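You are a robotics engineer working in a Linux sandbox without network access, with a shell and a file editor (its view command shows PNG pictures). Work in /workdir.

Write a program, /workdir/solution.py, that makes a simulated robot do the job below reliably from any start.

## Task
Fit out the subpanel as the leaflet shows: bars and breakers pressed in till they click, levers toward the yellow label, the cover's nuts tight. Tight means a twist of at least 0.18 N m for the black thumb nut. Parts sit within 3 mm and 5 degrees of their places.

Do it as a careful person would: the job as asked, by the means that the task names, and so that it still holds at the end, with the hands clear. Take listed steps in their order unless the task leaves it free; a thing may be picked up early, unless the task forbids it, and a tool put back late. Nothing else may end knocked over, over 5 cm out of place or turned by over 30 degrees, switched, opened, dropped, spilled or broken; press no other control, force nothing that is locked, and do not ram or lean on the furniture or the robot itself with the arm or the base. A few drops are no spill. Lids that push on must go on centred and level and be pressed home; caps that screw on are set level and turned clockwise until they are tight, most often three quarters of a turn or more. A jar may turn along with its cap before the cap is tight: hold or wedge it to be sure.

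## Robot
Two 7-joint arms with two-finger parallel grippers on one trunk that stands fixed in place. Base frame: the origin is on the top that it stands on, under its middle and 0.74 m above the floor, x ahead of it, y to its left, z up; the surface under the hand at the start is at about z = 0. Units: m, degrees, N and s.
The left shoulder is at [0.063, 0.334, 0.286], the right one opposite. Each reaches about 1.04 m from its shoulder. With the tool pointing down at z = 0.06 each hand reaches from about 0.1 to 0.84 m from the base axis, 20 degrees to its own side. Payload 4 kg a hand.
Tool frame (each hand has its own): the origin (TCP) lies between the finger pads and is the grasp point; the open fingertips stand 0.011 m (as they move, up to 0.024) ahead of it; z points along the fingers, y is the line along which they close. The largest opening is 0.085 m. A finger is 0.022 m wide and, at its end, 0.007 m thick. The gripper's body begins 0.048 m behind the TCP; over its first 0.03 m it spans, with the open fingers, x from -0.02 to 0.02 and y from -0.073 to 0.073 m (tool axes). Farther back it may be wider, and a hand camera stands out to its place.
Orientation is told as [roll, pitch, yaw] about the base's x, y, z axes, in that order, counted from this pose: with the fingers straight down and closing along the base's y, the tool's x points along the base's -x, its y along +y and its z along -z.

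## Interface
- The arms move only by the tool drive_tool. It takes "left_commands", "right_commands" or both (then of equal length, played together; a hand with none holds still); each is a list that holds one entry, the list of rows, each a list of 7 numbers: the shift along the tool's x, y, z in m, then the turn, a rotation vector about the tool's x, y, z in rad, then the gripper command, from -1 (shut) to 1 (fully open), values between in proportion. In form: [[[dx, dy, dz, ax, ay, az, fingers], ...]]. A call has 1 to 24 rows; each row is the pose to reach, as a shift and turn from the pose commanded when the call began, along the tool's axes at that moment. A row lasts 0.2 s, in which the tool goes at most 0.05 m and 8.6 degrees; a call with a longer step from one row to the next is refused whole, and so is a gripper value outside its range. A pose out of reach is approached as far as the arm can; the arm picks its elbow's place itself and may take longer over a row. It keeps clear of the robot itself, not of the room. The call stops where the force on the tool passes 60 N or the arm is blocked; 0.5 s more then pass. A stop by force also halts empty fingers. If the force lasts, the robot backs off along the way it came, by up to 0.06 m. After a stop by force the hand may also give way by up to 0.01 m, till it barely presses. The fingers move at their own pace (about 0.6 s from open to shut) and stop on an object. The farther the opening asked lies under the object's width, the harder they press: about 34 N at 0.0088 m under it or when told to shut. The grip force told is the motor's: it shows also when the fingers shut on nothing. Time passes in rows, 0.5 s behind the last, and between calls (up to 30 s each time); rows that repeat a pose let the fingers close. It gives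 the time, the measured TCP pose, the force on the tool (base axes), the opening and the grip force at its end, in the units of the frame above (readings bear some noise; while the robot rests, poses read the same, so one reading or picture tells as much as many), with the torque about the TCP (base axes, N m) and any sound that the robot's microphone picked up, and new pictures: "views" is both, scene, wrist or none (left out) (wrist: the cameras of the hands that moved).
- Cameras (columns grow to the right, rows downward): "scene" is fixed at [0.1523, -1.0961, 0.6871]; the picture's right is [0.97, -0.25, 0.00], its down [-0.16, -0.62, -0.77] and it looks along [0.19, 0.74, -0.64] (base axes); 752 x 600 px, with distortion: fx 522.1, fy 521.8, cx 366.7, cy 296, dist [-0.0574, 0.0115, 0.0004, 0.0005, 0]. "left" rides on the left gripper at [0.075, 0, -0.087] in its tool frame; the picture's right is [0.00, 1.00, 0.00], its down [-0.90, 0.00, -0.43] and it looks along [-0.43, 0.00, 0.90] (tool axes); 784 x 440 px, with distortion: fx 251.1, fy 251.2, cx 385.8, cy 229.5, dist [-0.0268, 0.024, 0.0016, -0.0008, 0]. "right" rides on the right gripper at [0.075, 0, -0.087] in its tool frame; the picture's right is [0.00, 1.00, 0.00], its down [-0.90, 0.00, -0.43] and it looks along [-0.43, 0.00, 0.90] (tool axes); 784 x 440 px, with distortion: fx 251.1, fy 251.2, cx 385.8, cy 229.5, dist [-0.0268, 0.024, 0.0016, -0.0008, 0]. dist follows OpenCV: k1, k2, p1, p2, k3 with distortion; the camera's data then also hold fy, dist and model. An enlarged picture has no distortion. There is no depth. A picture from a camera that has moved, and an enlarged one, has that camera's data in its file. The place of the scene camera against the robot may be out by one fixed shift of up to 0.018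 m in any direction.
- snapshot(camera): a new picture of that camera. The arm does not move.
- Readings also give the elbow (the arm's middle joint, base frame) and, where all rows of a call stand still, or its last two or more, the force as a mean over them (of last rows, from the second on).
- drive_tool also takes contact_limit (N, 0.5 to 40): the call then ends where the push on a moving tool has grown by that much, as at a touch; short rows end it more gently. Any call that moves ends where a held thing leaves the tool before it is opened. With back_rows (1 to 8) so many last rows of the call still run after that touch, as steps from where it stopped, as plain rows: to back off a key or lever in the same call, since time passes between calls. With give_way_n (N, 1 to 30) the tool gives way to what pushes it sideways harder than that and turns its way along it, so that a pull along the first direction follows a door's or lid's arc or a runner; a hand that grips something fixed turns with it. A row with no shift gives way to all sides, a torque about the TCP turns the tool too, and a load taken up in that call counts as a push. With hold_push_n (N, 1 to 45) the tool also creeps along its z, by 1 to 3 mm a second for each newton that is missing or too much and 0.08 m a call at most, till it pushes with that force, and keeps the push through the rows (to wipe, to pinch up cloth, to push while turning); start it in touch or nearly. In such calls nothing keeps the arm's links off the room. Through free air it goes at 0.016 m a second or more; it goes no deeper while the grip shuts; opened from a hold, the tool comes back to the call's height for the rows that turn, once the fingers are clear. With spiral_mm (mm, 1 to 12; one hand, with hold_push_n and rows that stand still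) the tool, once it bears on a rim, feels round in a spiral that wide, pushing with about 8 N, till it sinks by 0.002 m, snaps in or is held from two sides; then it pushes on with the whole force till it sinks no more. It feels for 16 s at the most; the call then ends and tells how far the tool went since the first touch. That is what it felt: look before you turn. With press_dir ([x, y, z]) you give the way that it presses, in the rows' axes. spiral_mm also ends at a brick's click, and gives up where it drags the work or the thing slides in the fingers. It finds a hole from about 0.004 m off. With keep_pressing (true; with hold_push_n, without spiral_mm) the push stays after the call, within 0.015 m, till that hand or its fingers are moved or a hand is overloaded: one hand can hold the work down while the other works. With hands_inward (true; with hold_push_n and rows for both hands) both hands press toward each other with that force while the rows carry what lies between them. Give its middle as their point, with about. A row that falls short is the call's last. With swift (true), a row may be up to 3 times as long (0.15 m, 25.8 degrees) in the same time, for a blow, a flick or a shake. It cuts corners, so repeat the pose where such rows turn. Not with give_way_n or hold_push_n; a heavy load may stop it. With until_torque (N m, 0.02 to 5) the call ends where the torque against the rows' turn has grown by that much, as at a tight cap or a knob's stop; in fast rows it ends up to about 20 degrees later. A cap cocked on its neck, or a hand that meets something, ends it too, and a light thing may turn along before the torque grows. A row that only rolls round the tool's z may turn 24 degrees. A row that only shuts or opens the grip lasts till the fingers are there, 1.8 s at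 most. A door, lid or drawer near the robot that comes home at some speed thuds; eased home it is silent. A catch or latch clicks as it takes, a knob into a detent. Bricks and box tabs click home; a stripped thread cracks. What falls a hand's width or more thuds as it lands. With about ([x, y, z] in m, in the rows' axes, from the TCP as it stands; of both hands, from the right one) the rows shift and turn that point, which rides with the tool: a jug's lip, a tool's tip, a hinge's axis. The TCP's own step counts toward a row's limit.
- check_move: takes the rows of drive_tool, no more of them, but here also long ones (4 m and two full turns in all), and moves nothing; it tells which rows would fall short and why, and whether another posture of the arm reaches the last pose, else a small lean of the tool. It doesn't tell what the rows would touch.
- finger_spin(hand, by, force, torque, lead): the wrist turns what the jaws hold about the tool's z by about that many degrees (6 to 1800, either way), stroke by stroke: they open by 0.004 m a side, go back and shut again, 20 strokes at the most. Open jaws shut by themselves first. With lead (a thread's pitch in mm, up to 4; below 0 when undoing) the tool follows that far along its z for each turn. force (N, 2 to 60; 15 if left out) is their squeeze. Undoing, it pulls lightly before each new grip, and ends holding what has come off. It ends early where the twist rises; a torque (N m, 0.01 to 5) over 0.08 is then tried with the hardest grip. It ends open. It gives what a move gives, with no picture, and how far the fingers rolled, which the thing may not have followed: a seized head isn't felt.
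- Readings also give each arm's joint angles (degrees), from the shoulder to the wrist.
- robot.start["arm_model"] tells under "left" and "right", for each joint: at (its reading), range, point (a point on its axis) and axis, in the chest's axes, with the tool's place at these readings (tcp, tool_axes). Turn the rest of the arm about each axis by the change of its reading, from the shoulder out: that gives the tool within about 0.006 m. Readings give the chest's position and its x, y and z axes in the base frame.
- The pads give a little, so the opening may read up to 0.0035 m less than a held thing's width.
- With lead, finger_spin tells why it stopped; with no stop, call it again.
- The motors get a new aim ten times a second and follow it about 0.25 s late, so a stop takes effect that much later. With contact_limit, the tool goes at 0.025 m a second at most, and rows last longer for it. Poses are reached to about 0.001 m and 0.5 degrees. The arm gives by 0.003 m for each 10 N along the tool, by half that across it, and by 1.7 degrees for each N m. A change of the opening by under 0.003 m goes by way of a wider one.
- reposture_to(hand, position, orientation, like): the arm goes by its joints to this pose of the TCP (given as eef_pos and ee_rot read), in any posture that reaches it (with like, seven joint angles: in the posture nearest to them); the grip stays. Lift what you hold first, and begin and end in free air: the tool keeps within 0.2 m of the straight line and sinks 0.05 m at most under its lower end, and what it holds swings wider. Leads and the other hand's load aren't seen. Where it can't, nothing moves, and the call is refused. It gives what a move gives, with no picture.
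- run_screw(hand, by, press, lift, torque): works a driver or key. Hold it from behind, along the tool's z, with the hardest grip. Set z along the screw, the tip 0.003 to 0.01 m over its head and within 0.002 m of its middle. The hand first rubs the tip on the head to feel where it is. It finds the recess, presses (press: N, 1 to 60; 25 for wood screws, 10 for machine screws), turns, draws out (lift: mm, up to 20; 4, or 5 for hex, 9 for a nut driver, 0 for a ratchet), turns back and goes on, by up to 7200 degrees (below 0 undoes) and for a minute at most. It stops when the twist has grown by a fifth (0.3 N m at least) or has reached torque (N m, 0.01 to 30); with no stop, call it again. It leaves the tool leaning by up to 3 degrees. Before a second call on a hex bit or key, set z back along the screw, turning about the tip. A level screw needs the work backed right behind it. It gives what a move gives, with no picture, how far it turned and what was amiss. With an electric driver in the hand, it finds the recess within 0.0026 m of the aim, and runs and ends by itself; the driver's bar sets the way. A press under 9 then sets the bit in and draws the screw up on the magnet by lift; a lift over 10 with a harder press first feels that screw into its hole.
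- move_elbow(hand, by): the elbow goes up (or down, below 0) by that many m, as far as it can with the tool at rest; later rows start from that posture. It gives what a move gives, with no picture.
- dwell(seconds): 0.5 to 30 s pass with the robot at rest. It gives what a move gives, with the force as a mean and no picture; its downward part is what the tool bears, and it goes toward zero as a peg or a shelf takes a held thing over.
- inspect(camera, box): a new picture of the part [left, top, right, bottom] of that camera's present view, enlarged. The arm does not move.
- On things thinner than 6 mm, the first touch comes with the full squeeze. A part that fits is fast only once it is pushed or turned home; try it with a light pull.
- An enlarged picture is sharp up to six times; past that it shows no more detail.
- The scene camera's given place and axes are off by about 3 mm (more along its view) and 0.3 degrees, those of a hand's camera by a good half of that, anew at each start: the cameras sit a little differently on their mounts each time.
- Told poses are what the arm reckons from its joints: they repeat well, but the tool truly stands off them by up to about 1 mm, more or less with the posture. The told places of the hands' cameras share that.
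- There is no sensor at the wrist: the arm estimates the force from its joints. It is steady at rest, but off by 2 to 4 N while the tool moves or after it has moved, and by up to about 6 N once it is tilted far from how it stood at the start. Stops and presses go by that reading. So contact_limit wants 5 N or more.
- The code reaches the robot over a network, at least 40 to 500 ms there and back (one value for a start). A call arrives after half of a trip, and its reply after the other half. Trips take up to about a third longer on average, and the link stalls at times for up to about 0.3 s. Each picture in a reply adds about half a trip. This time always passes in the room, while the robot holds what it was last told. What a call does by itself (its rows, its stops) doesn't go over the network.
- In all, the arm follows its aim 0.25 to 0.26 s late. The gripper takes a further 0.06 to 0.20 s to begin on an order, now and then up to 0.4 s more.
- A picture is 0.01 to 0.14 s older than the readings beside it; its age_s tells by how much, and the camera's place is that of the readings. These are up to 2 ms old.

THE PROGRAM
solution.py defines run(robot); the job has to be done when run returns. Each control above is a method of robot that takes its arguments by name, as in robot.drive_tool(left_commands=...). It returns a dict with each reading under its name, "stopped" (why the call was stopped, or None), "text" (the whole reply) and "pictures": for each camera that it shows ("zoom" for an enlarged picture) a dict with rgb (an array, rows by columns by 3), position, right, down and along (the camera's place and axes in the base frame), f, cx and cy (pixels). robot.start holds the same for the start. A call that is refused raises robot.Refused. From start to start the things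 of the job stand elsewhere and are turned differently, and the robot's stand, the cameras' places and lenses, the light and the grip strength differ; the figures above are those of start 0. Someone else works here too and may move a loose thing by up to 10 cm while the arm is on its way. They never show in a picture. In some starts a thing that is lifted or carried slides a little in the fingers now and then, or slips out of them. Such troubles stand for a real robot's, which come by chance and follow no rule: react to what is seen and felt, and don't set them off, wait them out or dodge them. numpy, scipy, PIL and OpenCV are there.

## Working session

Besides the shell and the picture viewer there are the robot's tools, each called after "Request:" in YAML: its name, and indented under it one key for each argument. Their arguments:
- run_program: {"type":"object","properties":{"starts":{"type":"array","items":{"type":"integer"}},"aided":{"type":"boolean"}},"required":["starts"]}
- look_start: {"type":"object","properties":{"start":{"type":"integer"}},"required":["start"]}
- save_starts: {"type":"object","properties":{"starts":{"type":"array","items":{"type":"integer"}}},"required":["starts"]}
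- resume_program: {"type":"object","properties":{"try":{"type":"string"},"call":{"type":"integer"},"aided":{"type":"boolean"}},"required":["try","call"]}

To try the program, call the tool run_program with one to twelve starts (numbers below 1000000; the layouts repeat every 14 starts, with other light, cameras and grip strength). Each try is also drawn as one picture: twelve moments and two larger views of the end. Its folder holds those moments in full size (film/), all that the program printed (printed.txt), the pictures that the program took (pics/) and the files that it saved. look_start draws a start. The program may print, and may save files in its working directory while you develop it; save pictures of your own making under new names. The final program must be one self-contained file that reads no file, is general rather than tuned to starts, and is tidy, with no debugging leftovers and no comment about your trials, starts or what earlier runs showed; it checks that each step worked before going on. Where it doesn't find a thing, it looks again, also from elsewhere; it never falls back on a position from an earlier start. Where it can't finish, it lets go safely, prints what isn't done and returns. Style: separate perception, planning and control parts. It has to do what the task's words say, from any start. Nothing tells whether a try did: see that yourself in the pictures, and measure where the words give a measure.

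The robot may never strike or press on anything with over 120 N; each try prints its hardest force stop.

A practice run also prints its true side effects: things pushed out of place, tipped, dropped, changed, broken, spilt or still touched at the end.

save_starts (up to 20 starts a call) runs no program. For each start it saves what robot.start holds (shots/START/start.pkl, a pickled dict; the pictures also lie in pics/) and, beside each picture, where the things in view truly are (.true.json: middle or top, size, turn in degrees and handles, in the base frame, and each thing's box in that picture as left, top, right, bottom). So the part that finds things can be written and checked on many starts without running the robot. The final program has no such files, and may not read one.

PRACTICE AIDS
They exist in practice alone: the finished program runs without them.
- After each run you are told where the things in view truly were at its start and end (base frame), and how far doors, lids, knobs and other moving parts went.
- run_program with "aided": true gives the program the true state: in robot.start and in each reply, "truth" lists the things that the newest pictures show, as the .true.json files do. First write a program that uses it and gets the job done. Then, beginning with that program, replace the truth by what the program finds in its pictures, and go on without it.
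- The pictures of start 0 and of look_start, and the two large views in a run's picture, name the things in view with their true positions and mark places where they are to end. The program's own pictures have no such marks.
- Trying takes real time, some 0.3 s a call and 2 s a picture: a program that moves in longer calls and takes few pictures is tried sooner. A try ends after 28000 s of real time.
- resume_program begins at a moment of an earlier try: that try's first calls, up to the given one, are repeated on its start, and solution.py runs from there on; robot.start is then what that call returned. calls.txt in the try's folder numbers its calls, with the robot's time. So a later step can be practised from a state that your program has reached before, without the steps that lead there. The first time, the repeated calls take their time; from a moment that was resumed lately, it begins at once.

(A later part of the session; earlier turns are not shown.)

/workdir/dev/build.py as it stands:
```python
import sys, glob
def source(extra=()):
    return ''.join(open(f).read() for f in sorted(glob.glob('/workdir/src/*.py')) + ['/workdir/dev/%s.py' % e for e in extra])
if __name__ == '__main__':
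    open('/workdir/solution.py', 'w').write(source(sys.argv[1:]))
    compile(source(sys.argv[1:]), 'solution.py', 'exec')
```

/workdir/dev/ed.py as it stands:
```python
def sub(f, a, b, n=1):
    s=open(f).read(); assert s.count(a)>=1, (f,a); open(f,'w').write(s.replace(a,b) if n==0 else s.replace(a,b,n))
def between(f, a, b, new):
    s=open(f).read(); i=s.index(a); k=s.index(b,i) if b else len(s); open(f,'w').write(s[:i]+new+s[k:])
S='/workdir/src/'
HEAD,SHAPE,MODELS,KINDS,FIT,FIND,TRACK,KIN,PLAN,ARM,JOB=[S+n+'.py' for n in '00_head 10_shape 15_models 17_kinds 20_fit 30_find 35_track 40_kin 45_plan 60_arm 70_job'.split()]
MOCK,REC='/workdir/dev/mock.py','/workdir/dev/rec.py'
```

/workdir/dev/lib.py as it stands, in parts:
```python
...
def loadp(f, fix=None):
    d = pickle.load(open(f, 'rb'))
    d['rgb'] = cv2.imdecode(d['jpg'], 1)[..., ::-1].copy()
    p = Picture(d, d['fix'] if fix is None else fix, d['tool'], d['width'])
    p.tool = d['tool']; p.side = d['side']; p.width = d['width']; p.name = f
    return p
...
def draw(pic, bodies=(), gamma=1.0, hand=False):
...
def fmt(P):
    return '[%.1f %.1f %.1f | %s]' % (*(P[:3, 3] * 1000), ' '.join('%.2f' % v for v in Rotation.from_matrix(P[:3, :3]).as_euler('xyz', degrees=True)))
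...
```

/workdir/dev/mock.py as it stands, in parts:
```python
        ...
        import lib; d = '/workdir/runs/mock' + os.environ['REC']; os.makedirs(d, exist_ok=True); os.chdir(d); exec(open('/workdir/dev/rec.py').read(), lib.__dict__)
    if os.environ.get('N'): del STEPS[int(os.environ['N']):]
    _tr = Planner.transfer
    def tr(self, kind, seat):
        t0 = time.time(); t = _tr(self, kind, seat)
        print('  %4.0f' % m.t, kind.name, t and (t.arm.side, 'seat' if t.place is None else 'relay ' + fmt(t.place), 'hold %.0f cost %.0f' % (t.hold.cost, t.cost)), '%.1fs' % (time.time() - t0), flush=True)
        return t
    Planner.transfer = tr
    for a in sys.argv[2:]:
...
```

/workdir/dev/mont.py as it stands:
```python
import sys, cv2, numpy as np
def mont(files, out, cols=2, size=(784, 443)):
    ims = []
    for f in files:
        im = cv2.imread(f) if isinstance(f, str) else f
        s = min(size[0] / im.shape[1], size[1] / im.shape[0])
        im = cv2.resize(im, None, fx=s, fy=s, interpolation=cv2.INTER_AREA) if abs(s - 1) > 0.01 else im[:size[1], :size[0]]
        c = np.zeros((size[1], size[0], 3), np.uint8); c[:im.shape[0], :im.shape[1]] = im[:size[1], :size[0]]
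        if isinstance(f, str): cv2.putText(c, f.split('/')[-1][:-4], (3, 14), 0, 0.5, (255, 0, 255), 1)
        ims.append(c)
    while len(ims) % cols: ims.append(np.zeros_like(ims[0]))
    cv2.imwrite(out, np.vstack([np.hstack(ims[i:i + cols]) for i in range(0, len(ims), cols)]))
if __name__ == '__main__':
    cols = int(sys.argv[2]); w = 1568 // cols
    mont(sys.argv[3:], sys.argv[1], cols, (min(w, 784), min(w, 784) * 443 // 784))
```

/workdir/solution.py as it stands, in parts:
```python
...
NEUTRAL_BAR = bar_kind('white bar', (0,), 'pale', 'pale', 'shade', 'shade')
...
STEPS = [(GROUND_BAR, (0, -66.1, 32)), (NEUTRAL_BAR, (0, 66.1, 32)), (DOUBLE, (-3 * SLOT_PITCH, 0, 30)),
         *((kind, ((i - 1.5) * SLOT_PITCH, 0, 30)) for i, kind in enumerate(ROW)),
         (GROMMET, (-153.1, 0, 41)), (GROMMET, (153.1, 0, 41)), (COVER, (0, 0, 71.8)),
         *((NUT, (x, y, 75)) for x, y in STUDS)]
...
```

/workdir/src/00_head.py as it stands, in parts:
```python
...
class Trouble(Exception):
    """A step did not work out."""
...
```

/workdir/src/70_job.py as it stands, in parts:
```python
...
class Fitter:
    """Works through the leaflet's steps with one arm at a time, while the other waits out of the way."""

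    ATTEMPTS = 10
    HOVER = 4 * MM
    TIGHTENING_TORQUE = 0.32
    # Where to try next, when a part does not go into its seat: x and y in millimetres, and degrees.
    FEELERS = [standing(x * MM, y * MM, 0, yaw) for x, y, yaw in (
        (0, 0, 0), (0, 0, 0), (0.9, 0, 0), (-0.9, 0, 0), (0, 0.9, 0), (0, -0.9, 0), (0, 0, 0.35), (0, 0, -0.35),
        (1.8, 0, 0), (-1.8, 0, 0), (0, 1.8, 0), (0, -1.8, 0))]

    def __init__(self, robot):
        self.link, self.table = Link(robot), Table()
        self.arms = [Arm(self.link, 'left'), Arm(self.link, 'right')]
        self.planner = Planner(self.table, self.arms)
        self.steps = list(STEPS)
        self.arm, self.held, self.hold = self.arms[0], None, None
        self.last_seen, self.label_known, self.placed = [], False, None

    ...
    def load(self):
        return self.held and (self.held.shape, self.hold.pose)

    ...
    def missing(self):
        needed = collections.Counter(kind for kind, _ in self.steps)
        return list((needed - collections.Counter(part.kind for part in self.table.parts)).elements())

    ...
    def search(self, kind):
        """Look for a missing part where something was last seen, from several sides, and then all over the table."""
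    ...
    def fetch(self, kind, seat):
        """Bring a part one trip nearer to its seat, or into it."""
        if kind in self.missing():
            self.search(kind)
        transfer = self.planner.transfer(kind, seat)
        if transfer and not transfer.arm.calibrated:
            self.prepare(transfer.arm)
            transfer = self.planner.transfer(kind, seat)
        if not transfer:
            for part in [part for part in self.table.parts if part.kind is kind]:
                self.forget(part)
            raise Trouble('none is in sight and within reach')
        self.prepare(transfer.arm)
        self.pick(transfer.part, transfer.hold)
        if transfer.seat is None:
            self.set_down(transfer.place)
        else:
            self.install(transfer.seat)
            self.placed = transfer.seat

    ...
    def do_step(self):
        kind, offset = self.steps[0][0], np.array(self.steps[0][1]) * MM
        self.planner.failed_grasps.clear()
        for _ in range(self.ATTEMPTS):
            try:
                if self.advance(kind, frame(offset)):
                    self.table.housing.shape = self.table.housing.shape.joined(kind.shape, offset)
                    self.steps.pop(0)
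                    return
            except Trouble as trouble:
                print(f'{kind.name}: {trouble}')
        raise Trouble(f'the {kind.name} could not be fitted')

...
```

```bash
cd /workdir/dev; cat > xn.py <<'E'

_step0 = Fitter.do_step
def _step(self):
    if len(STEPS) - len(self.steps) >= 3: raise Trouble('enough for now')
    _step0(self)
Fitter.do_step = _step
Fitter.ATTEMPTS = 6
E
python3 - <<E
from ed import *
sub(JOB,'''        self.planner.failed_grasps.clear()
        for _ in range(self.ATTEMPTS):
''','''        self.planner.failed_grasps.clear()
        self.searches = 0
        for _ in range(self.ATTEMPTS):
''')
sub(JOB,"self.last_seen, self.label_known, self.placed = [], False, None","self.last_seen, self.searches, self.label_known, self.placed = [], 0, False, None")
sub(JOB,"    ATTEMPTS = 10\n","    ATTEMPTS, SEARCHES = 12, 3\n")
sub(JOB,'''        if kind in self.missing():
            self.search(kind)
''','''        if kind in self.missing() and self.searches < self.SEARCHES:
            self.search(kind)
            self.searches += kind in self.missing()
''')
sub(MOCK,"    if os.environ.get('N'): del STEPS[int(os.environ['N']):]\n","""    if os.environ.get('N'):
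        _s0 = Fitter.do_step
        def _s(self):
            if len(STEPS) - len(self.steps) >= int(os.environ['N']): raise Trouble('enough')
            _s0(self)
        Fitter.do_step = _s
""")
E
(N=3 OMP_NUM_THREADS=1 python3 -W ignore mock.py 0 6 12 13 > /tmp/ma.txt 2>&1 &) ; N=3 OMP_NUM_THREADS=1 python3 -W ignore mock.py 0 4 2 9 > /tmp/mb.txt 2>&1; sleep 5; cat /tmp/ma.txt /tmp/mb.txt | grep -v Stopped | cut -c1-150; cd ..; python3 dev/build.py rec xn
```

```text
layout 6
    44 green bar ('left', 'relay [158.0 100.5 0.0 | 0.00 0.00 0.00]', 'hold 15 cost 75') 2.8s
    69 green bar ('left', 'relay [158.0 100.5 0.0 | 0.00 0.00 30.00]', 'hold 15 cost 50') 2.2s
   114 green bar ('left', 'seat', 'hold 0 cost 11') 0.1s
   152 white bar ('left', 'seat', 'hold 0 cost 11') 0.6s
   194 green breaker ('left', 'seat', 'hold 0 cost 5') 0.4s
== layout 6 done 3 sim 238 calls 121 pics 27 real 31 []
layout 12
    43 green bar ('right', 'relay [185.0 106.5 0.0 | 0.00 0.00 120.00]', 'hold 15 cost 66') 2.3s
    60 green bar ('right', 'relay [194.0 115.5 0.0 | 0.00 0.00 120.00]', 'hold 15 cost 42') 1.6s
   100 green bar ('right', 'seat', 'hold 0 cost 7') 0.1s
   138 white bar ('right', 'seat', 'hold 0 cost 10') 0.1s
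   179 green breaker ('left', 'seat', 'hold 0 cost 33') 0.1s
   205 green breaker ('left', 'seat', 'hold 0 cost 6') 0.1s
== layout 12 done 3 sim 250 calls 128 pics 30 real 28 []
layout 13
    44 green bar ('left', 'relay [284.0 205.5 0.0 | 0.00 0.00 0.00]', 'hold 11 cost 66') 1.5s
    71 green bar ('left', 'relay [302.0 259.5 0.0 | 0.00 0.00 -30.00]', 'hold 11 cost 43') 1.4s
   111 green bar ('left', 'seat', 'hold 0 cost 10') 0.1s
   148 white bar ('right', 'seat', 'hold 0 cost 37') 0.1s
   177 white bar ('right', 'seat', 'hold 0 cost 10') 0.1s
   218 green breaker ('right', 'seat', 'hold 0 cost 11') 0.1s
layout 4
    44 green bar ('left', 'seat', 'hold 0 cost 25') 0.5s
    60 green bar ('left', 'seat', 'hold 0 cost 8') 0.1s
    98 white bar ('right', 'relay [356.0 -400.5 0.0 | 0.00 0.00 0.00]', 'hold 4 cost 72') 3.1s
   122 white bar ('right', 'relay [356.0 -400.5 0.0 | 0.00 0.00 0.00]', 'hold 4 cost 30') 2.2s
   158 white bar ('right', 'seat', 'hold 0 cost 12') 0.1s
   192 green breaker ('right', 'seat', 'hold 0 cost 16') 0.4s
== layout 4 done 3 sim 242 calls 127 pics 30 real 31 []
layout 2
    42 green bar ('left', 'seat', 'hold 0 cost 35') 0.1s
    66 green bar ('left', 'seat', 'hold 0 cost 9') 0.1s
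   106 white bar ('left', 'seat', 'hold 0 cost 5') 0.1s
   142 green breaker ('left', 'relay [392.0 4.5 0.0 | 0.00 0.00 180.00]', 'hold 7 cost 31') 2.2s
   184 green breaker ('left', 'seat', 'hold 0 cost 4') 0.1s
== layout 2 done 3 sim 226 calls 120 pics 27 real 25 []
layout 9
    44 green bar ('left', 'seat', 'hold 0 cost 34') 0.1s
    70 green bar ('left', 'seat', 'hold 0 cost 8') 0.1s
   108 white bar ('left', 'seat', 'hold 0 cost 9') 0.1s
   148 green breaker ('left', 'relay [356.0 406.5 0.0 | 0.00 0.00 -60.00]', 'hold 4 cost 25') 1.3s
   189 green breaker ('left', 'seat', 'hold 0 cost 4') 0.1s
== layout 9 done 3 sim 232 calls 120 pics 27 real 24 []
```

Request:
run_program:
  starts: [48,54,55,46,44]

```text
start 48: the program ran to its end; ended at 274 s after 137 calls; force stops 0; side effects: none; picture: runs/023_start48/film.png
truly, at the start (base frame, m): subpanel housing middle [0.43, 0.174, 0.044], turned -85.0 degrees; cable grommet middle [0.482, 0.674, 0.015], turned -144.0 degrees; cable grommet middle [0.258, 0.076, 0.015], turned -116.0 degrees; subpanel cover middle [0.339, -0.271, 0.015], turned 11.0 degrees; green double breaker middle [0.38, 0.428, 0.037], turned -90.0 degrees; red breaker middle [0.475, 0.568, 0.037], turned -90.0 degrees; yellow breaker middle [0.475, 0.464, 0.037], turned -90.0 degrees; blue breaker middle [0.236, 0.687, 0.033], turned -160.0 degrees; red breaker middle [0.304, 0.455, 0.037], turned 179.0 degrees; blue breaker middle [0.475, 0.412, 0.037], turned -90.0 degrees; yellow breaker middle [0.419, 0.679, 0.033], turned 180.0 degrees; white neutral bar middle [0.455, -0.055, 0.012], turned 156.0 degrees; green ground bar middle [0.165, 0.371, 0.012], turned 80.0 degrees; black thumb nut middle [0.203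, 0.215, 0.011], turned -22.0 degrees; black thumb nut middle [0.23, 0.333, 0.011], turned -176.0 degrees; cream breaker tray middle [0.375, 0.49, 0.007], turned -90.0 degrees
truly, at the end (base frame, m): subpanel housing middle [0.43, 0.174, 0.044], turned -85.0 degrees; cable grommet middle [0.482, 0.674, 0.015], turned -144.0 degrees; cable grommet middle [0.258, 0.076, 0.015], turned -116.0 degrees; subpanel cover middle [0.339, -0.271, 0.015], turned 11.0 degrees; green double breaker middle [0.423, 0.25, 0.063], turned -85.0 degrees; red breaker middle [0.475, 0.568, 0.037], turned -90.0 degrees; yellow breaker middle [0.475, 0.464, 0.037], turned -90.0 degrees; blue breaker middle [0.236, 0.687, 0.033], turned -160.0 degrees; red breaker middle [0.304, 0.455, 0.037], turned 179.0 degrees; blue breaker middle [0.475, 0.412, 0.037], turned -90.0 degrees; yellow breaker middle [0.419, 0.679, 0.033], turned 180.0 degrees; white neutral bar middle [0.496, 0.18, 0.044], turned 95.0 degrees; green ground bar middle [0.364, 0.168, 0.044], turned 95.0 degrees; black thumb nut middle [0.203, 0.215, 0.011], turned -22.0 degrees; black thumb nut middle [0.23, 0.333, 0.011], turned -176.0 degrees; cream breaker tray middle [0.375, 0.49, 0.007], turned -90.0 degrees
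169 c76    held p16 [0.0 -0.1 0.0 | 0.0 -0.0 -0.1] 0.78 
 169 c76    housing p16 [-0.2 -0.3 0.3 | 0.0 0.0 -0.1] 0.76 
 175 c80      drive_tool 8 stopped: stopped in row 10 (left hand): the force on the tool changed by as muc | heard: snap | F [-1.2, -1.3, 0.0] z 72.6 w 8.9 
 175 c80    press True at [0.0 -0.2 0.0 | 0.0 -0.2 -0.4] 
 178 c83    housing p17 [0.1 0.1 -0.3 | 0.0 0.0 0.1] 0.89 
 178 c83    in seat p17 [-0.3 -0.1 0.7 | -0.1 0.0 -0.4] 
 178 c83 == white bar ('left', '[451.8 -54.4 2.0 | -0.0 0.0 155.6]', 'seat', 'hold 0 cost 11') 
 186 c86    resting p18 [454.2 -54.9 0.5 | -0.0 0.0 155.9] d [-2.4 -0.5 -1.5 | 0.0 0.0 0.3] 0.90 
 193 c89    resting p19 [454.2 -54.8 0.2 | 0.0 -0.0 156.0] d [0.0 -0.1 -0.3 | 0.0 -0.0 0.0] 0.83 
 203 c95    picked w 9.2 (8.4) off [0.0 0.0 -0.1 | 0.0 0.0 0.0] 
 209 c98    held p20 [0.2 0.2 0.3 | -0.1 1.1 0.1] 0.78 
 209 c98    housing p20 [0.3 -0.1 0.3 | -0.0 0.0 0.0] 0.94 
 217 c103    held p21 [-0.6 0.2 -0.3 | -0.1 0.3 0.0] 0.92 
 217 c103    housing p21 [0.1 0.1 0.4 | -0.0 -0.0 -0.1] 0.84 
 223 c107      drive_tool 8 stopped: stopped in row 9 (left hand): the force on the tool changed by as much | heard: snap | F [-0.1, -0.3, -2.0] z 73.2 w 8.9 
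 223 c107    press True at [-0.4 0.2 0.5 | 0.1 0.4 -0.0] 
 226 c110    housing p22 [-0.2 -0.3 -0.1 | -0.0 -0.0 0.1] 0.93 
 226 c110    in seat p22 [-0.1 -0.0 1.0 | 0.1 -0.1 -0.1] 
 226 c110 == green breaker ('left', '[377.8 429.6 2.2 | -0.0 0.0 -90.0]', 'seat', 'hold 0 cost 6') 
 231 c113    resting p23 [379.5 428.8 2.2 | -0.0 0.0 -90.0] d [0.8 1.7 -0.0 | -0.0 -0.0 -0.0] 0.87 
 238 c116    resting p24 [379.5 428.9 2.6 | -0.0 0.1 -90.0] d [-0.1 0.0 0.4 | -0.0 0.1 -0.0] 0.93 
 248 c122    picked w 50.2 (49.8) off [0.5 0.0 -0.1 | 0.0 0.0 0.0] 
 252 c125    held p25 [1.0 0.3 0.9 | -0.1 -1.1 -0.0] 0.93 
 252 c125    housing p25 [0.0 0.2 -0.5 | 0.0 0.0 0.0] 0.93 
 258 c128    held p26 [-0.2 -0.1 -0.1 | 0.1 0.0 -0.2] 0.85 
 258 c128    housing p26 [0.4 0.2 0.1 | -0.0 0.0 -0.0] 0.94 
 264 c132      drive_tool 8 stopped: stopped in row 11 (left hand): the force on the tool changed by as muc | heard: snap | F [2.4, -1.0, -3.9] z 92.1 w 50.2 
 264 c132    press True at [-1.0 -0.0 -0.1 | -0.0 0.5 0.1] 
 266 c135    housing p27 [-0.2 -0.1 -0.1 | -0.0 0.0 0.0] 0.89 
 266 c135    in seat p27 [0.1 0.0 -0.4 | -0.0 -0.4 -0.1] 
Stopped, as enough for now. Not done: red breaker, yellow breaker, blue breaker, red breaker, blue breaker, yellow breaker, grommet, grommet, cover, thumb nut, thumb nut.

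start 54: the program ran to its end; ended at 294 s after 146 calls; force stops 0; side effects: none; picture: runs/023_start54/film.png
truly, at the start (base frame, m): subpanel housing middle [0.376, 0.178, 0.044], turned -92.0 degrees; cable grommet middle [0.206, 0.316, 0.015], turned -96.0 degrees; cable grommet middle [0.201, 0.198, 0.015], turned -122.0 degrees; subpanel cover middle [0.356, -0.253, 0.015], turned 3.0 degrees; green double breaker middle [0.38, 0.428, 0.037], turned -90.0 degrees; red breaker middle [0.475, 0.568, 0.037], turned -90.0 degrees; yellow breaker middle [0.532, 0.294, 0.033], turned 175.0 degrees; blue breaker middle [0.28, 0.438, 0.037], turned 158.0 degrees; red breaker middle [0.363, 0.663, 0.033], turned -119.0 degrees; blue breaker middle [0.482, 0.449, 0.037], turned 22.0 degrees; yellow breaker middle [0.519, 0.672, 0.033], turned 19.0 degrees; white neutral bar middle [0.466, -0.062, 0.012], turned 152.0 degrees; green ground bar middle [0.144, 0.452, 0.012], turned 144.0 degrees; black thumb nut middle [0.305, 0.542, 0.015], turned 51.0 degrees; black thumb nut middle [0.039, 0.455, 0.011], turned -27.0 degrees; subpanel leaflet middle [0.674, 0.116, 0.133], turned -91.0 degrees
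truly, at the end (base frame, m): subpanel housing middle [0.376, 0.178, 0.044], turned -92.0 degrees; cable grommet middle [0.206, 0.316, 0.015], turned -96.0 degrees; cable grommet middle [0.201, 0.198, 0.015], turned -122.0 degrees; subpanel cover middle [0.356, -0.253, 0.015], turned 3.0 degrees; green double breaker middle [0.379, 0.254, 0.063], turned -92.0 degrees; red breaker middle [0.475, 0.568, 0.037], turned -90.0 degrees; yellow breaker middle [0.532, 0.294, 0.033], turned 175.0 degrees; blue breaker middle [0.28, 0.438, 0.037], turned 158.0 degrees; red breaker middle [0.363, 0.663, 0.033], turned -119.0 degrees; blue breaker middle [0.482, 0.449, 0.037], turned 22.0 degrees; yellow breaker middle [0.519, 0.672, 0.033], turned 19.0 degrees; white neutral bar middle [0.442, 0.175, 0.044], turned 88.0 degrees; green ground bar middle [0.31, 0.18, 0.044], turned 88.0 degrees; black thumb nut middle [0.305, 0.542, 0.015], turned 51.0 degrees; black thumb nut middle [0.039, 0.455, 0.011], turned -27.0 degrees; cream breaker tray middle [0.375, 0.49, 0.007], turned -90.0 degrees
e tool changed by as muc | heard: snap | F [-1.0, 3.0, 0.4] z 73.7 w 8.8 
 166 c77    press True at [0.3 -0.2 0.8 | -0.2 -0.1 0.1] 
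 169 c80    housing p17 [0.3 0.2 -0.1 | 0.0 -0.0 0.0] 0.89 
 169 c80    in seat p17 [0.1 -0.1 0.1 | -0.2 -0.7 0.3] 
 169 c80 == white bar ('right', '[466.6 -58.5 0.9 | -0.0 -0.0 152.2]', 'seat', 'hold 0 cost 10') 
 177 c83    resting p18 [466.1 -62.0 1.0 | 0.0 -0.0 151.8] d [-1.2 3.3 0.1 | 0.0 0.0 -0.4] 0.94 
 183 c86    resting p19 [466.1 -61.9 1.0 | 0.0 0.1 151.9] d [0.1 -0.1 -0.0 | 0.0 0.1 0.0] 0.88 
 194 c92    picked w 8.8 (8.4) off [-0.2 0.0 -0.1 | 0.0 0.0 0.0] 
 200 c95    held p20 [-0.6 0.2 0.2 | 0.0 1.2 0.1] 0.57 
 200 c95    housing p20 [0.8 0.1 -0.1 | -0.0 -0.0 -0.0] 0.90 
 208 c100    held p21 [0.4 -0.1 0.1 | 0.1 -0.1 0.1] 0.89 
 208 c100    housing p21 [0.2 0.0 0.0 | -0.0 -0.0 -0.0] 0.82 
 214 c104      drive_tool 8 stopped: stopped in row 11 (right hand): the force on the tool changed by as mu | heard: snap | F [-2.3, 2.4, -1.2] z 74.2 w 8.8 
 214 c104    press True at [-0.3 0.0 1.0 | -0.2 0.6 -0.1] 
 218 c107    housing p22 [-0.2 -0.2 0.2 | -0.0 -0.0 0.0] 0.89 
 218 c107    in seat p22 [-0.2 -0.0 0.8 | -0.1 0.2 -0.1] 
 218 c107 == green breaker ('left', '[380.8 429.9 2.9 | -0.0 0.0 -89.9]', 'seat', 'hold 0 cost 33') 
 244 c119 calib p25 [376.1 178.0 -0.5 | 0.0 -0.0 -91.9] 0.90 fix [-0.3 -1.   0.7] [-0.25 -0.11  0.04] (1.5s)
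 244 c119 == green breaker ('left', '[380.8 429.9 2.9 | -0.0 0.0 -89.9]', 'seat', 'hold 0 cost 6') 
 250 c122    resting p26 [379.8 428.6 2.9 | 0.0 0.0 -89.9] d [1.2 -1.0 0.1 | 0.0 0.0 0.1] 0.93 
 256 c125    resting p27 [379.9 428.9 3.0 | 0.0 0.1 -89.9] d [-0.2 0.1 0.1 | 0.0 0.1 -0.0] 0.97 
 265 c129    picked w 50.0 (49.8) off [-0.4 0.0 0.3 | 0.0 0.0 0.0] 
 268 c132    held p28 [0.4 0.2 0.1 | 0.0 -0.4 -0.1] 0.93 
 268 c132    housing p28 [0.2 0.2 0.1 | 0.0 -0.0 0.0] 0.92 
 276 c137    held p29 [0.0 -0.1 -0.0 | 0.1 -0.1 -0.1] 0.84 
 276 c137    housing p29 [0.0 -0.1 0.2 | 0.0 -0.0 -0.0] 0.90 
 282 c141      drive_tool 8 stopped: stopped in row 11 (left hand): the force on the tool changed by as muc | heard: snap | F [-1.2, 1.1, -4.2] z 92.3 w 50.0 
 282 c141    press True at [-0.7 0.1 -0.1 | 0.0 0.2 -0.0] 
 285 c144    housing p30 [-0.1 -0.1 0.3 | 0.0 -0.0 0.0] 0.89 
 285 c144    in seat p30 [0.0 0.0 -0.4 | 0.1 -0.5 -0.2] 
Stopped, as enough for now. Not done: red breaker, yellow breaker, blue breaker, red breaker, blue breaker, yellow breaker, grommet, grommet, cover, thumb nut, thumb nut.

start 55: the program ran to its end; ended at 384 s after 202 calls; force stops 0; side effects: none; picture: runs/023_start55/film.png
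truly, at the start (base frame, m): subpanel housing middle [0.241, -0.029, 0.044], turned -87.0 degrees; cable grommet middle [0.438, 0.293, 0.019], turned -56.0 degrees; cable grommet middle [0.332, 0.451, 0.019], turned 174.0 degrees; subpanel cover middle [0.338, -0.374, 0.015], turned 6.0 degrees; green double breaker middle [0.488, 0.088, 0.033], turned -5.0 degrees; red breaker middle [0.459, 0.473, 0.037], turned -111.0 degrees; yellow breaker middle [0.412, 0.556, 0.033], turned -158.0 degrees; blue breaker middle [0.139, 0.254, 0.033], turned 8.0 degrees; red breaker middle [0.27, 0.575, 0.033], turned -86.0 degrees; blue breaker middle [0.527, 0.551, 0.033], turned -44.0 degrees; yellow breaker middle [0.44, 0.181, 0.033], turned 148.0 degrees; white neutral bar middle [0.338, -0.374, 0.016], turned 6.0 degrees; green ground bar middle [0.157, 0.425, 0.012], turned -8.0 degrees; black thumb nut middle [0.341, 0.352, 0.015], turned -55.0 degrees; black thumb nut middle [0.501, 0.172, 0.011], turned 88.0 degrees; yellow t-shirt middle [0.66, 0.451, 0.034], its own corners (two of the hem, then the upper outer ends) [[0.682, 0.48, 0.001], [0.672, 0.423, 0.001], [0.692, 0.356, 0.001], [0.616, 0.501, 0.001]], the middle of its top edge [0.656, 0.416, 0.06], 17% lying open
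truly, at the end (base frame, m): subpanel housing middle [0.241, -0.029, 0.044], turned -87.0 degrees; cable grommet middle [0.438, 0.293, 0.019], turned -56.0 degrees; cable grommet middle [0.332, 0.451, 0.019], turned 174.0 degrees; subpanel cover middle [0.338, -0.374, 0.015], turned 6.0 degrees; green double breaker middle [0.236, 0.047, 0.063], turned -87.0 degrees; red breaker middle [0.459, 0.473, 0.037], turned -111.0 degrees; yellow breaker middle [0.412, 0.556, 0.033], turned -158.0 degrees; blue breaker middle [0.139, 0.254, 0.033], turned 8.0 degrees; red breaker middle [0.27, 0.575, 0.033], turned -86.0 degrees; blue breaker middle [0.527, 0.551, 0.033], turned -44.0 degrees; yellow breaker middle [0.44, 0.181, 0.033], turned 148.0 degrees; white neutral bar middle [0.307, -0.025, 0.044], turned 93.0 degrees; green ground bar middle [0.175, -0.033, 0.044], turned -87.0 degrees; black thumb nut middle [0.341, 0.352, 0.015], turned -55.0 degrees; black thumb nut middle [0.501, 0.172, 0.011], turned 88.0 degrees
changed by as muc | heard: None | F [-0.5, -0.9, 3.3] z 76.0 w 9.0 
 296 c152    press False at [-0.9 -0.5 5.4 | -0.3 0.4 -0.0] 
 303 c157      drive_tool 8 stopped: stopped in row 7 (right hand): the force on the tool changed by as muc | heard: None | F [0.0, -0.9, 1.3] z 76.1 w 9.0 
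 304 c158      drive_tool 16 stopped: stopped in row 6 (right hand): the force on the tool changed by as muc | heard: None | F [0.7, -1.5, 2.0] z 76.1 w 9.0 
 304 c158    press False at [1.0 -0.4 5.5 | 0.1 0.3 0.4] 
 311 c163      drive_tool 8 stopped: stopped in row 6 (right hand): the force on the tool changed by as muc | heard: None | F [-0.1, -1.2, 0.4] z 76.0 w 9.0 
 313 c164      drive_tool 16 stopped: stopped in row 7 (right hand): the force on the tool changed by as muc | heard: None | F [-0.7, -0.5, 1.8] z 76.0 w 9.0 
 313 c164    press False at [0.5 -0.2 5.4 | -0.1 0.3 -0.1] 
 319 c169      drive_tool 8 stopped: stopped in row 8 (right hand): the force on the tool changed by as muc | heard: None | F [1.0, -0.9, 2.3] z 75.4 w 9.0 
 321 c170      drive_tool 16 stopped: stopped in row 6 (right hand): the force on the tool changed by as muc | heard: snap | F [0.3, -2.3, -1.7] z 73.6 w 9.0 
 321 c170    press True at [3.0 -0.0 3.1 | -0.2 -0.7 -0.2] 
 324 c173    housing p26 [0.0 -0.0 -0.5 | 0.0 0.0 0.1] 0.91 
 324 c173    in seat p26 [0.1 0.0 1.1 | 0.1 -0.3 -0.3] 
 324 c173 == green breaker ('right', '[487.0 84.7 -0.6 | -0.0 0.0 -5.5]', 'seat', 'hold 0 cost 11') 
 332 c176    resting p27 [487.1 87.1 -0.6 | 0.0 -0.1 -5.5] d [-0.2 2.3 -0.1 | 0.0 -0.1 -0.1] 0.91 
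 339 c179    resting p28 [487.0 87.2 -0.8 | -0.0 -0.1 -5.5] d [-0.1 0.1 -0.2 | -0.0 -0.0 0.0] 0.90 
 350 c185    picked w 49.9 (49.8) off [-0.4 0.0 -0.2 | 0.0 0.0 0.0] 
 357 c188    held p29 [0.8 0.2 0.5 | -0.1 -0.5 -0.0] 0.88 
 357 c188    housing p29 [0.9 -1.6 0.0 | -0.0 -0.0 -0.0] 0.88 
 366 c193    held p30 [-0.1 -0.0 0.1 | -0.0 -0.2 -0.1] 0.81 
 366 c193    housing p30 [0.1 0.4 0.4 | -0.0 -0.0 -0.0] 0.85 
 372 c197      drive_tool 8 stopped: stopped in row 11 (right hand): the force on the tool changed by as mu | heard: snap | F [0.2, -1.6, -1.8] z 92.4 w 49.9 
 372 c197    press True at [-0.8 0.0 -0.3 | -0.2 0.2 -0.0] 
 375 c200    housing p31 [-0.0 -0.1 -0.1 | -0.0 -0.0 -0.0] 0.86 
 375 c200    in seat p31 [-0.1 0.1 -0.5 | -0.1 -0.4 -0.2] 
Stopped, as enough for now. Not done: red breaker, yellow breaker, blue breaker, red breaker, blue breaker, yellow breaker, grommet, grommet, cover, thumb nut, thumb nut.

start 46: the program ran to its end; ended at 344 s after 147 calls; force stops 0; side effects: none; picture: runs/023_start46/film.png
truly, at the start (base frame, m): subpanel housing middle [0.297, -0.243, 0.044], turned 178.0 degrees; cable grommet middle [0.088, 0.218, 0.015], turned 24.0 degrees; cable grommet middle [0.219, 0.214, 0.019], turned -42.0 degrees; subpanel cover middle [0.294, -0.594, 0.015], turned 9.0 degrees; green double breaker middle [0.265, 0.335, 0.033], turned -176.0 degrees; red breaker middle [0.348, 0.315, 0.033], turned 72.0 degrees; yellow breaker middle [0.113, -0.047, 0.033], turned 32.0 degrees; blue breaker middle [0.451, 0.082, 0.037], turned 35.0 degrees; red breaker middle [0.3, 0.133, 0.037], turned 29.0 degrees; blue breaker middle [0.116, 0.108, 0.033], turned 172.0 degrees; yellow breaker middle [0.425, 0.217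, 0.037], turned -59.0 degrees; white neutral bar middle [0.269, -0.397, 0.012], turned -170.0 degrees; green ground bar middle [0.307, 0.045, 0.016], turned 180.0 degrees; black thumb nut middle [0.178, 0.124, 0.015], turned -86.0 degrees; black thumb nut middle [0.487, -0.021, 0.011], turned -38.0 degrees; red t-shirt middle [0.62, -0.581, 0.034], its own corners (two of the hem, then the upper outer ends) [[0.598, -0.611, 0.001], [0.608, -0.553, 0.001], [0.588, -0.487, 0.001], [0.663, -0.632, 0.001]], the middle of its top edge [0.624, -0.546, 0.06], 17% lying open
truly, at the end (base frame, m): subpanel housing middle [0.297, -0.243, 0.044], turned 178.0 degrees; cable grommet middle [0.088, 0.218, 0.015], turned 24.0 degrees; cable grommet middle [0.219, 0.214, 0.019], turned -42.0 degrees; subpanel cover middle [0.294, -0.594, 0.015], turned 9.0 degrees; green double breaker middle [0.373, -0.245, 0.063], turned 178.0 degrees; red breaker middle [0.348, 0.315, 0.033], turned 72.0 degrees; yellow breaker middle [0.113, -0.047, 0.033], turned 32.0 degrees; blue breaker middle [0.451, 0.082, 0.037], turned 35.0 degrees; red breaker middle [0.3, 0.133, 0.037], turned 29.0 degrees; blue breaker middle [0.116, 0.108, 0.033], turned 172.0 degrees; yellow breaker middle [0.425, 0.217, 0.037], turned -59.0 degrees; white neutral bar middle [0.295, -0.309, 0.044], turned 178.0 degrees; green ground bar middle [0.299, -0.177, 0.044], turned 178.0 degrees; black thumb nut middle [0.178, 0.124, 0.015], turned -86.0 degrees; black thumb nut middle [0.487, -0.021, 0.011], turned -38.0 degrees; brown cover tray middle [0.294, -0.594, 0.007], turned -81.0 degrees
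397.1 1.0 | -0.0 -0.0 9.9] d [-0.6 -0.8 -1.4 | 0.0 -0.0 0.3] 0.91 
 191 c76    resting p19 [269.7 -397.1 0.5 | -0.0 -0.0 9.9] d [0.0 0.0 -0.5 | -0.0 -0.0 -0.0] 0.84 
 205 c82    picked w 8.7 (8.4) off [0.2 0.0 -0.1 | 0.0 0.0 0.0] 
 209 c85    held p20 [0.2 0.1 0.3 | 0.0 0.2 0.1] 0.61 
 221 c89      drive_tool 6 stopped: stopped in row 8 (right hand): the force on the tool changed by as muc | heard: None | F [-1.7, 0.4, 2.8] z 43.8 w 8.7 
 226 c91 == white bar ('right', '[482.0 -430.5 0.0 | 0.0 0.0 -30.0]', 'seat', 'hold 0 cost 13') 
 229 c94    resting p21 [481.9 -430.7 0.7 | -0.0 -0.0 -30.1] d [-0.0 -0.3 0.7 | -0.0 -0.0 -0.1] 0.91 
 237 c97    resting p22 [481.9 -430.7 0.8 | 0.0 -0.0 -30.2] d [0.0 0.1 0.0 | 0.0 -0.0 -0.0] 0.84 
 251 c103    picked w 8.7 (8.4) off [-0.2 0.0 0.3 | 0.0 0.0 0.0] 
 254 c106    held p23 [0.1 -0.2 0.1 | 0.1 1.1 0.2] 0.87 
 254 c106    housing p23 [-0.6 -0.1 0.2 | -0.0 -0.0 -0.0] 0.88 
 265 c111    held p24 [-0.0 0.8 -0.0 | -0.1 0.2 0.1] 0.84 
 265 c111    housing p24 [-0.3 0.8 0.1 | -0.0 0.0 -0.1] 0.77 
 272 c115      drive_tool 8 stopped: stopped in row 8 (right hand): the force on the tool changed by as muc | heard: snap | F [-0.1, 1.9, 0.5] z 74.6 w 8.7 
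 272 c115    press True at [0.7 -0.1 1.4 | 0.0 -0.6 -0.2] 
 276 c118    housing p25 [0.3 -0.3 -0.3 | -0.0 0.0 0.1] 0.81 
 276 c118    in seat p25 [0.2 0.1 1.5 | 0.3 0.0 -0.2] 
 276 c118 == green breaker ('right', '[262.5 333.3 -0.6 | -0.0 -0.0 -176.1]', 'seat', 'hold 0 cost 13') 
 286 c121    resting p26 [265.1 334.6 -0.8 | -0.0 -0.0 -175.8] d [-2.6 -1.1 -0.2 | 0.0 -0.0 0.2] 0.93 
 294 c124    resting p27 [264.9 334.6 -0.8 | 0.0 -0.1 -175.9] d [0.1 -0.0 0.0 | 0.0 -0.1 -0.0] 0.96 
 307 c130    picked w 50.1 (49.8) off [-0.5 0.0 0.2 | 0.0 0.0 0.0] 
 314 c133    held p28 [0.3 0.2 -0.0 | 0.0 -0.4 0.1] 0.76 
 314 c133    housing p28 [0.4 -0.4 0.4 | 0.0 -0.0 0.0] 0.94 
 324 c138    held p29 [0.3 -0.0 0.2 | -0.1 0.8 0.0] 0.90 
 324 c138    housing p29 [-0.6 0.2 0.2 | 0.0 0.0 -0.0] 0.82 
 333 c142      drive_tool 8 stopped: stopped in row 11 (right hand): the force on the tool changed by as mu | heard: snap | F [0.7, 1.2, -1.1] z 92.6 w 50.1 
 333 c142    press True at [-0.0 -0.1 -0.2 | 0.0 0.2 0.0] 
 336 c145    housing p30 [0.3 -0.0 0.1 | 0.0 0.0 -0.1] 0.79 
 336 c145    in seat p30 [0.2 -0.0 -0.6 | 0.2 0.1 0.2] 
Stopped, as enough for now. Not done: red breaker, yellow breaker, blue breaker, red breaker, blue breaker, yellow breaker, grommet, grommet, cover, thumb nut, thumb nut.

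start 44: the program ran to its end; ended at 299 s after 132 calls; force stops 0; side effects: none; picture: runs/023_start44/film.png
truly, at the start (base frame, m): subpanel housing middle [0.347, 0.179, 0.044], turned -170.0 degrees; cable grommet middle [0.16, 0.658, 0.015], turned -124.0 degrees; cable grommet middle [0.341, 0.514, 0.019], turned 43.0 degrees; subpanel cover middle [0.387, -0.262, 0.015], turned 6.0 degrees; green double breaker middle [0.152, 0.417, 0.033], turned 169.0 degrees; red breaker middle [0.342, 0.424, 0.037], turned -177.0 degrees; yellow breaker middle [0.475, 0.464, 0.037], turned -90.0 degrees; blue breaker middle [0.176, 0.541, 0.033], turned 47.0 degrees; red breaker middle [0.246, 0.683, 0.033], turned -5.0 degrees; blue breaker middle [0.475, 0.412, 0.037], turned -90.0 degrees; yellow breaker middle [0.456, 0.56, 0.037], turned -121.0 degrees; white neutral bar middle [0.443, -0.014, 0.012], turned 159.0 degrees; green ground bar middle [0.297, 0.49, 0.016], turned -90.0 degrees; black thumb nut middle [0.39, 0.413, 0.015], turned 160.0 degrees; black thumb nut middle [0.395, 0.334, 0.013], turned -16.0 degrees; cream breaker tray middle [0.376, 0.49, 0.007], turned -90.0 degrees
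truly, at the end (base frame, m): subpanel housing middle [0.347, 0.179, 0.044], turned -170.0 degrees; cable grommet middle [0.16, 0.658, 0.015], turned -124.0 degrees; cable grommet middle [0.341, 0.514, 0.019], turned 43.0 degrees; subpanel cover middle [0.387, -0.262, 0.015], turned 6.0 degrees; green double breaker middle [0.422, 0.193, 0.063], turned -170.0 degrees; red breaker middle [0.342, 0.424, 0.037], turned -177.0 degrees; yellow breaker middle [0.475, 0.464, 0.037], turned -90.0 degrees; blue breaker middle [0.176, 0.541, 0.033], turned 47.0 degrees; red breaker middle [0.246, 0.683, 0.033], turned -5.0 degrees; blue breaker middle [0.475, 0.412, 0.037], turned -90.0 degrees; yellow breaker middle [0.456, 0.56, 0.037], turned -121.0 degrees; white neutral bar middle [0.359, 0.114, 0.044], turned -170.0 degrees; green ground bar middle [0.335, 0.244, 0.044], turned -170.0 degrees; black thumb nut middle [0.39, 0.413, 0.015], turned 160.0 degrees; black thumb nut middle [0.395, 0.334, 0.013], turned -16.0 degrees; cream breaker tray middle [0.376, 0.49, 0.007], turned -90.0 degrees
-2.2 | -0.0 -0.0 -0.3] 0.94 
 163 c69    resting p16 [443.6 -14.0 0.8 | -0.0 -0.0 159.0] d [-0.0 -0.1 -0.2 | 0.0 -0.0 -0.0] 0.87 
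 173 c73    picked w 8.8 (8.4) off [0.1 0.0 0.1 | 0.0 0.0 0.0] 
 177 c76    held p17 [0.5 0.1 0.5 | -0.0 0.9 -0.1] 0.76 
 177 c76    housing p17 [-0.1 0.3 -0.3 | 0.0 -0.0 0.0] 0.90 
 184 c79    held p18 [-0.8 -0.2 2.4 | 0.1 0.5 0.1] 0.93 
 184 c79    housing p18 [0.0 0.0 0.3 | -0.0 -0.0 -0.1] 0.74 
 190 c82      drive_tool 8 stopped: stopped in row 9 (left hand): the force on the tool changed by as much | heard: snap | F [0.7, 1.7, -2.2] z 76.7 w 8.8 
 190 c82    press True at [-0.3 -0.4 0.6 | -0.1 -0.6 -0.2] 
 194 c85    housing p19 [-0.2 -0.3 -0.1 | -0.0 -0.0 0.1] 0.86 
 194 c85    in seat p19 [0.0 -0.0 1.1 | 0.1 0.0 -0.3] 
 194 c85 == green breaker ('left', '[151.8 416.0 -1.2 | 0.0 -0.0 169.1]', 'relay [401.0 1.5 0.0 | 0.0 0.0 180.0]', 'hold 7 cost 32') (2.3s)
 206 c88    resting p20 [151.3 416.3 -0.9 | 0.0 -0.0 168.7] d [0.6 -0.2 0.3 | 0.0 -0.0 -0.3] 0.96 
 213 c91    resting p21 [151.5 416.4 -0.5 | -0.1 -0.0 168.9] d [-0.1 -0.1 0.4 | -0.1 -0.0 0.1] 0.88 
 226 c97    picked w 75.2 (75.0) off [0.5 0.0 0.2 | 0.0 0.0 0.0] 
 231 c100    held p22 [-0.4 0.9 -0.2 | 0.1 0.3 -0.1] 0.90 
 243 c104      drive_tool 6 stopped: stopped in row 9 (left hand): the force on the tool changed by as much | heard: None | F [1.3, 0.6, -3.4] z 28.4 w 75.2 
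 247 c106 == green breaker ('left', '[401.0 1.5 0.0 | 0.0 0.0 180.0]', 'seat', 'hold 0 cost 4') 
 250 c109    resting p23 [401.9 1.0 -0.7 | 0.0 -0.0 -179.9] d [-0.9 0.5 -0.7 | 0.0 -0.0 0.1] 0.92 
 258 c112    resting p24 [401.9 1.0 -0.7 | 0.1 -0.1 -179.9] d [0.0 0.0 0.0 | 0.0 -0.1 -0.0] 0.90 
 269 c116    picked w 50.0 (49.8) off [-0.0 0.0 -0.3 | 0.0 0.0 0.0] 
 272 c119    held p25 [-0.6 1.0 0.9 | -0.1 -0.4 -0.2] 0.85 
 272 c119    housing p25 [-0.2 0.7 -0.1 | -0.0 0.0 0.1] 0.97 
 280 c123    held p26 [-0.1 0.2 -0.1 | 0.0 0.5 -0.0] 0.91 
 280 c123    housing p26 [0.2 0.3 0.5 | 0.0 -0.0 -0.1] 0.85 
 288 c127      drive_tool 8 stopped: stopped in row 12 (left hand): the force on the tool changed by as muc | heard: snap | F [-0.1, 1.4, -4.1] z 92.6 w 50.0 
 288 c127    press True at [0.3 0.1 -0.4 | -0.0 -0.1 0.1] 
 292 c130    housing p27 [-0.3 -0.2 0.2 | 0.0 0.0 -0.0] 0.87 
 292 c130    in seat p27 [0.0 -0.1 -0.6 | -0.0 0.3 0.2] 
Stopped, as enough for now. Not done: red breaker, yellow breaker, blue breaker, red breaker, blue breaker, yellow breaker, grommet, grommet, cover, thumb nut, thumb nut.
```

```bash
cd /workdir; for s in 48 54 55 46 44; do echo "--- $s"; grep -c "^        [a-z]" runs/023_start$s/printed.txt; grep -v "^ *[0-9]* c[0-9]* \|^        [a-z]" runs/023_start$s/printed.txt | cut -c1-100; grep "calib\|label\|leaflet\|^ *[0-9]* c[0-9]* housing" runs/023_start$s/printed.txt | cut -c1-150; done; grep -A32 "== white bar" runs/023_start55/printed.txt | cut -c1-190 | sed 's/stopped: stopped in row.*heard/heard/'
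```

```text
--- 48
14
Stopped, as enough for now. Not done: red breaker, yellow breaker, blue breaker, red breaker, blue b
  42 c23 housing [427.7 176.0 -1.1 | 0.1 -0.1 95.3] 0.94 (4.8s)
  42 c23 leaflet [589.5 157.6 0.0 | 54.0 0.0 -92.0] 0.76 
  88 c35 calib p9 [429.3 174.9 -0.5 | 0.0 -0.0 95.3] 0.92 fix [ 0.1 -0.4  1.1] [-0.12  0.18  0.1 ] (1.0s)
  88 c35 label -1.00 
--- 54
14
Stopped, as enough for now. Not done: red breaker, yellow breaker, blue breaker, red breaker, blue b
  42 c23 housing [376.7 179.8 -0.1 | 0.0 -0.1 88.1] 0.95 (4.9s)
  42 c23 leaflet [581.0 120.0 0.0 | 54.0 0.0 -90.0] 0.79 
  82 c32 calib p9 [376.5 177.8 -0.5 | -0.0 0.0 87.9] 0.92 fix [ 0.4 -2.3  1.9] [ 0.   -0.04  0.06] (1.0s)
  82 c32 label -1.00 
 244 c119 calib p25 [376.1 178.0 -0.5 | 0.0 -0.0 -91.9] 0.90 fix [-0.3 -1.   0.7] [-0.25 -0.11  0.04] (1.5s)
--- 55
14
Stopped, as enough for now. Not done: red breaker, yellow breaker, blue breaker, red breaker, blue b
  43 c23 housing [239.1 -31.1 2.1 | 0.0 -0.0 93.3] 0.93 (5.3s)
  43 c23 leaflet [552.7 36.3 0.0 | 54.0 0.0 -88.0] 0.68 
  91 c35 calib p9 [239.7 -28.8 -0.5 | 0.0 -0.0 93.4] 0.90 fix [-0.1 -3.   0.5] [ 0.04 -0.07 -0.07] (1.0s)
  91 c35 label -1.00 
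 210 c97 calib p20 [240.1 -29.0 -0.5 | -0.0 0.0 -86.9] 0.92 fix [-0.2  0.3 -0.6] [-0.1   0.07  0.07] (1.3s)
--- 46
14
Stopped, as enough for now. Not done: red breaker, yellow breaker, blue breaker, red breaker, blue b
  51 c23 housing [297.2 -241.6 0.3 | -0.2 0.1 -1.9] 0.91 (5.0s)
  51 c23 leaflet [544.1 -198.1 0.0 | 54.0 0.0 -92.0] 0.58 
  86 c32 calib p9 [296.4 -242.7 -0.5 | -0.0 0.0 -1.9] 0.90 fix [ 1.8 -2.1 -1. ] [-0.08 -0.03  0.16] (1.1s)
  86 c32 label -0.70 
 173 c70 calib p17 [296.6 -242.7 -0.5 | 0.0 -0.0 178.0] 0.92 fix [ 1.1 -2.4  0.1] [-0.11  0.06  0.06] (1.6s)
--- 44
14
Stopped, as enough for now. Not done: red breaker, yellow breaker, blue breaker, red breaker, blue b
  47 c23 housing [347.4 177.8 -1.0 | 0.1 0.0 10.3] 0.97 (5.0s)
  47 c23 leaflet [579.7 191.8 0.0 | 54.0 0.0 -86.0] 0.62 
  95 c35 calib p9 [348.0 178.3 -0.5 | -0.0 -0.0 10.1] 0.94 fix [ 0.4 -0.8 -0.4] [-0.04 -0.02  0.17] (1.1s)
  95 c35 label -0.98 
 181 c84 == white bar ('right', '[337.7 -375.5 4.2 | -0.0 -0.0 6.3]', 'seat', 'hold 0 cost 37') 
 210 c97 calib p20 [240.1 -29.0 -0.5 | -0.0 0.0 -86.9] 0.92 fix [-0.2  0.3 -0.6] [-0.1   0.07  0.07] (1.3s)
 210 c97 == white bar ('right', '[337.7 -375.5 4.2 | -0.0 -0.0 6.3]', 'seat', 'hold 0 cost 10') 
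 218 c101    resting p21 [338.6 -375.1 4.6 | -0.0 -0.0 6.1] d [1.0 0.3 0.4 | -0.0 -0.0 -0.2] 0.90 
 225 c104    resting p22 [338.7 -375.0 4.7 | -0.0 -0.1 6.2] d [0.1 0.1 0.1 | -0.0 -0.1 0.0] 0.90 
 236 c110    picked w 9.0 (8.4) off [0.4 0.0 0.1 | 0.0 0.0 0.0] 
 241 c113    held p23 [1.2 0.4 -2.7 | -0.1 1.7 0.1] 0.73 
 241 c113    housing p23 [-0.4 0.5 0.1 | 0.0 0.0 0.1] 0.93 
 247 c116    held p24 [0.2 -0.0 0.0 | -0.0 0.0 -0.1] 0.76 
 247 c116    housing p24 [-0.3 0.2 0.4 | -0.0 0.0 -0.2] 0.86 
 253 c120      drive_tool 8 heard: None | F [-0.8, -2.4, 1.1] z 76.1 w 9.0 
 255 c121      drive_tool 16 heard: None | F [0.8, -2.0, 1.4] z 76.1 w 9.0 
 255 c121    press False at [0.1 -0.2 5.6 | 0.1 0.3 0.1] 
 256 c123    held p25 [-0.1 0.1 0.0 | 0.0 -0.7 0.1] 0.74 
 256 c123    housing p25 [0.3 -0.0 0.0 | -0.0 0.0 0.0] 0.82 
 261 c127      drive_tool 8 heard: None | F [0.9, -2.0, 1.0] z 76.4 w 9.0 
 263 c128      drive_tool 16 heard: None | F [0.3, -1.4, 1.7] z 76.0 w 9.0 
 263 c128    press False at [0.0 0.3 5.4 | -0.1 0.8 -0.4] 
 270 c133      drive_tool 8 heard: None | F [-0.4, -1.2, 3.0] z 76.7 w 9.0 
 272 c134      drive_tool 16 heard: None | F [0.1, -0.5, 2.2] z 76.1 w 9.0 
 272 c134    press False at [1.3 -0.6 5.5 | -0.2 0.4 0.1] 
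 278 c139      drive_tool 8 heard: None | F [0.4, -1.1, 1.4] z 76.0 w 9.0 
 280 c140      drive_tool 16 heard: None | F [-1.0, -1.5, 1.3] z 76.1 w 9.0 
 280 c140    press False at [-0.6 -0.3 5.5 | 0.2 0.4 -0.0] 
 286 c145      drive_tool 8 heard: None | F [1.3, -0.8, 1.0] z 76.2 w 9.0 
 288 c146      drive_tool 16 heard: None | F [1.0, -2.3, 2.7] z 76.1 w 9.0 
 288 c146    press False at [0.2 0.1 5.5 | -0.5 0.3 0.4] 
 294 c151      drive_tool 8 heard: None | F [0.7, -0.9, 1.4] z 76.0 w 9.0 
 296 c152      drive_tool 16 heard: None | F [-0.5, -0.9, 3.3] z 76.0 w 9.0 
 296 c152    press False at [-0.9 -0.5 5.4 | -0.3 0.4 -0.0] 
 303 c157      drive_tool 8 heard: None | F [0.0, -0.9, 1.3] z 76.1 w 9.0 
 304 c158      drive_tool 16 heard: None | F [0.7, -1.5, 2.0] z 76.1 w 9.0 
 304 c158    press False at [1.0 -0.4 5.5 | 0.1 0.3 0.4] 
 311 c163      drive_tool 8 heard: None | F [-0.1, -1.2, 0.4] z 76.0 w 9.0 
 313 c164      drive_tool 16 heard: None | F [-0.7, -0.5, 1.8] z 76.0 w 9.0 
```

```bash
cd /workdir/dev; python3 - <<E
from lib import *
ims=[]
for key,ns in (('023_start55',(23,24,25)),('023_start44',(17,18)),('023_start54',(20,))):
  for n in ns:
    f='/workdir/runs/%s/p%03d.pkl'%(key,n); p=loadp(f); st=pickle.load(open(f,'rb'))['state']
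    hold=st['hold'][0]; print(key,n,fmt(hold))
    ims.append(draw(p,[(NEUTRAL_BAR.shape,p.tool@hold)]))
cv2.imwrite('/tmp/a.png', np.vstack([np.hstack(ims[i:i+2]) for i in (0,2,4)]))
E
```

```text
023_start55 23 [0.4 0.0 41.1 | 180.00 0.00 -0.00]
023_start55 24 [2.8 0.4 38.4 | 179.91 1.69 0.09]
023_start55 25 [3.0 0.4 38.4 | 179.90 1.70 0.01]
023_start44 17 [0.1 0.0 41.1 | 180.00 0.00 -0.00]
023_start44 18 [1.3 0.2 41.6 | 179.95 0.90 -0.07]
023_start54 20 [-0.2 0.0 40.8 | 180.00 0.00 180.00]
```

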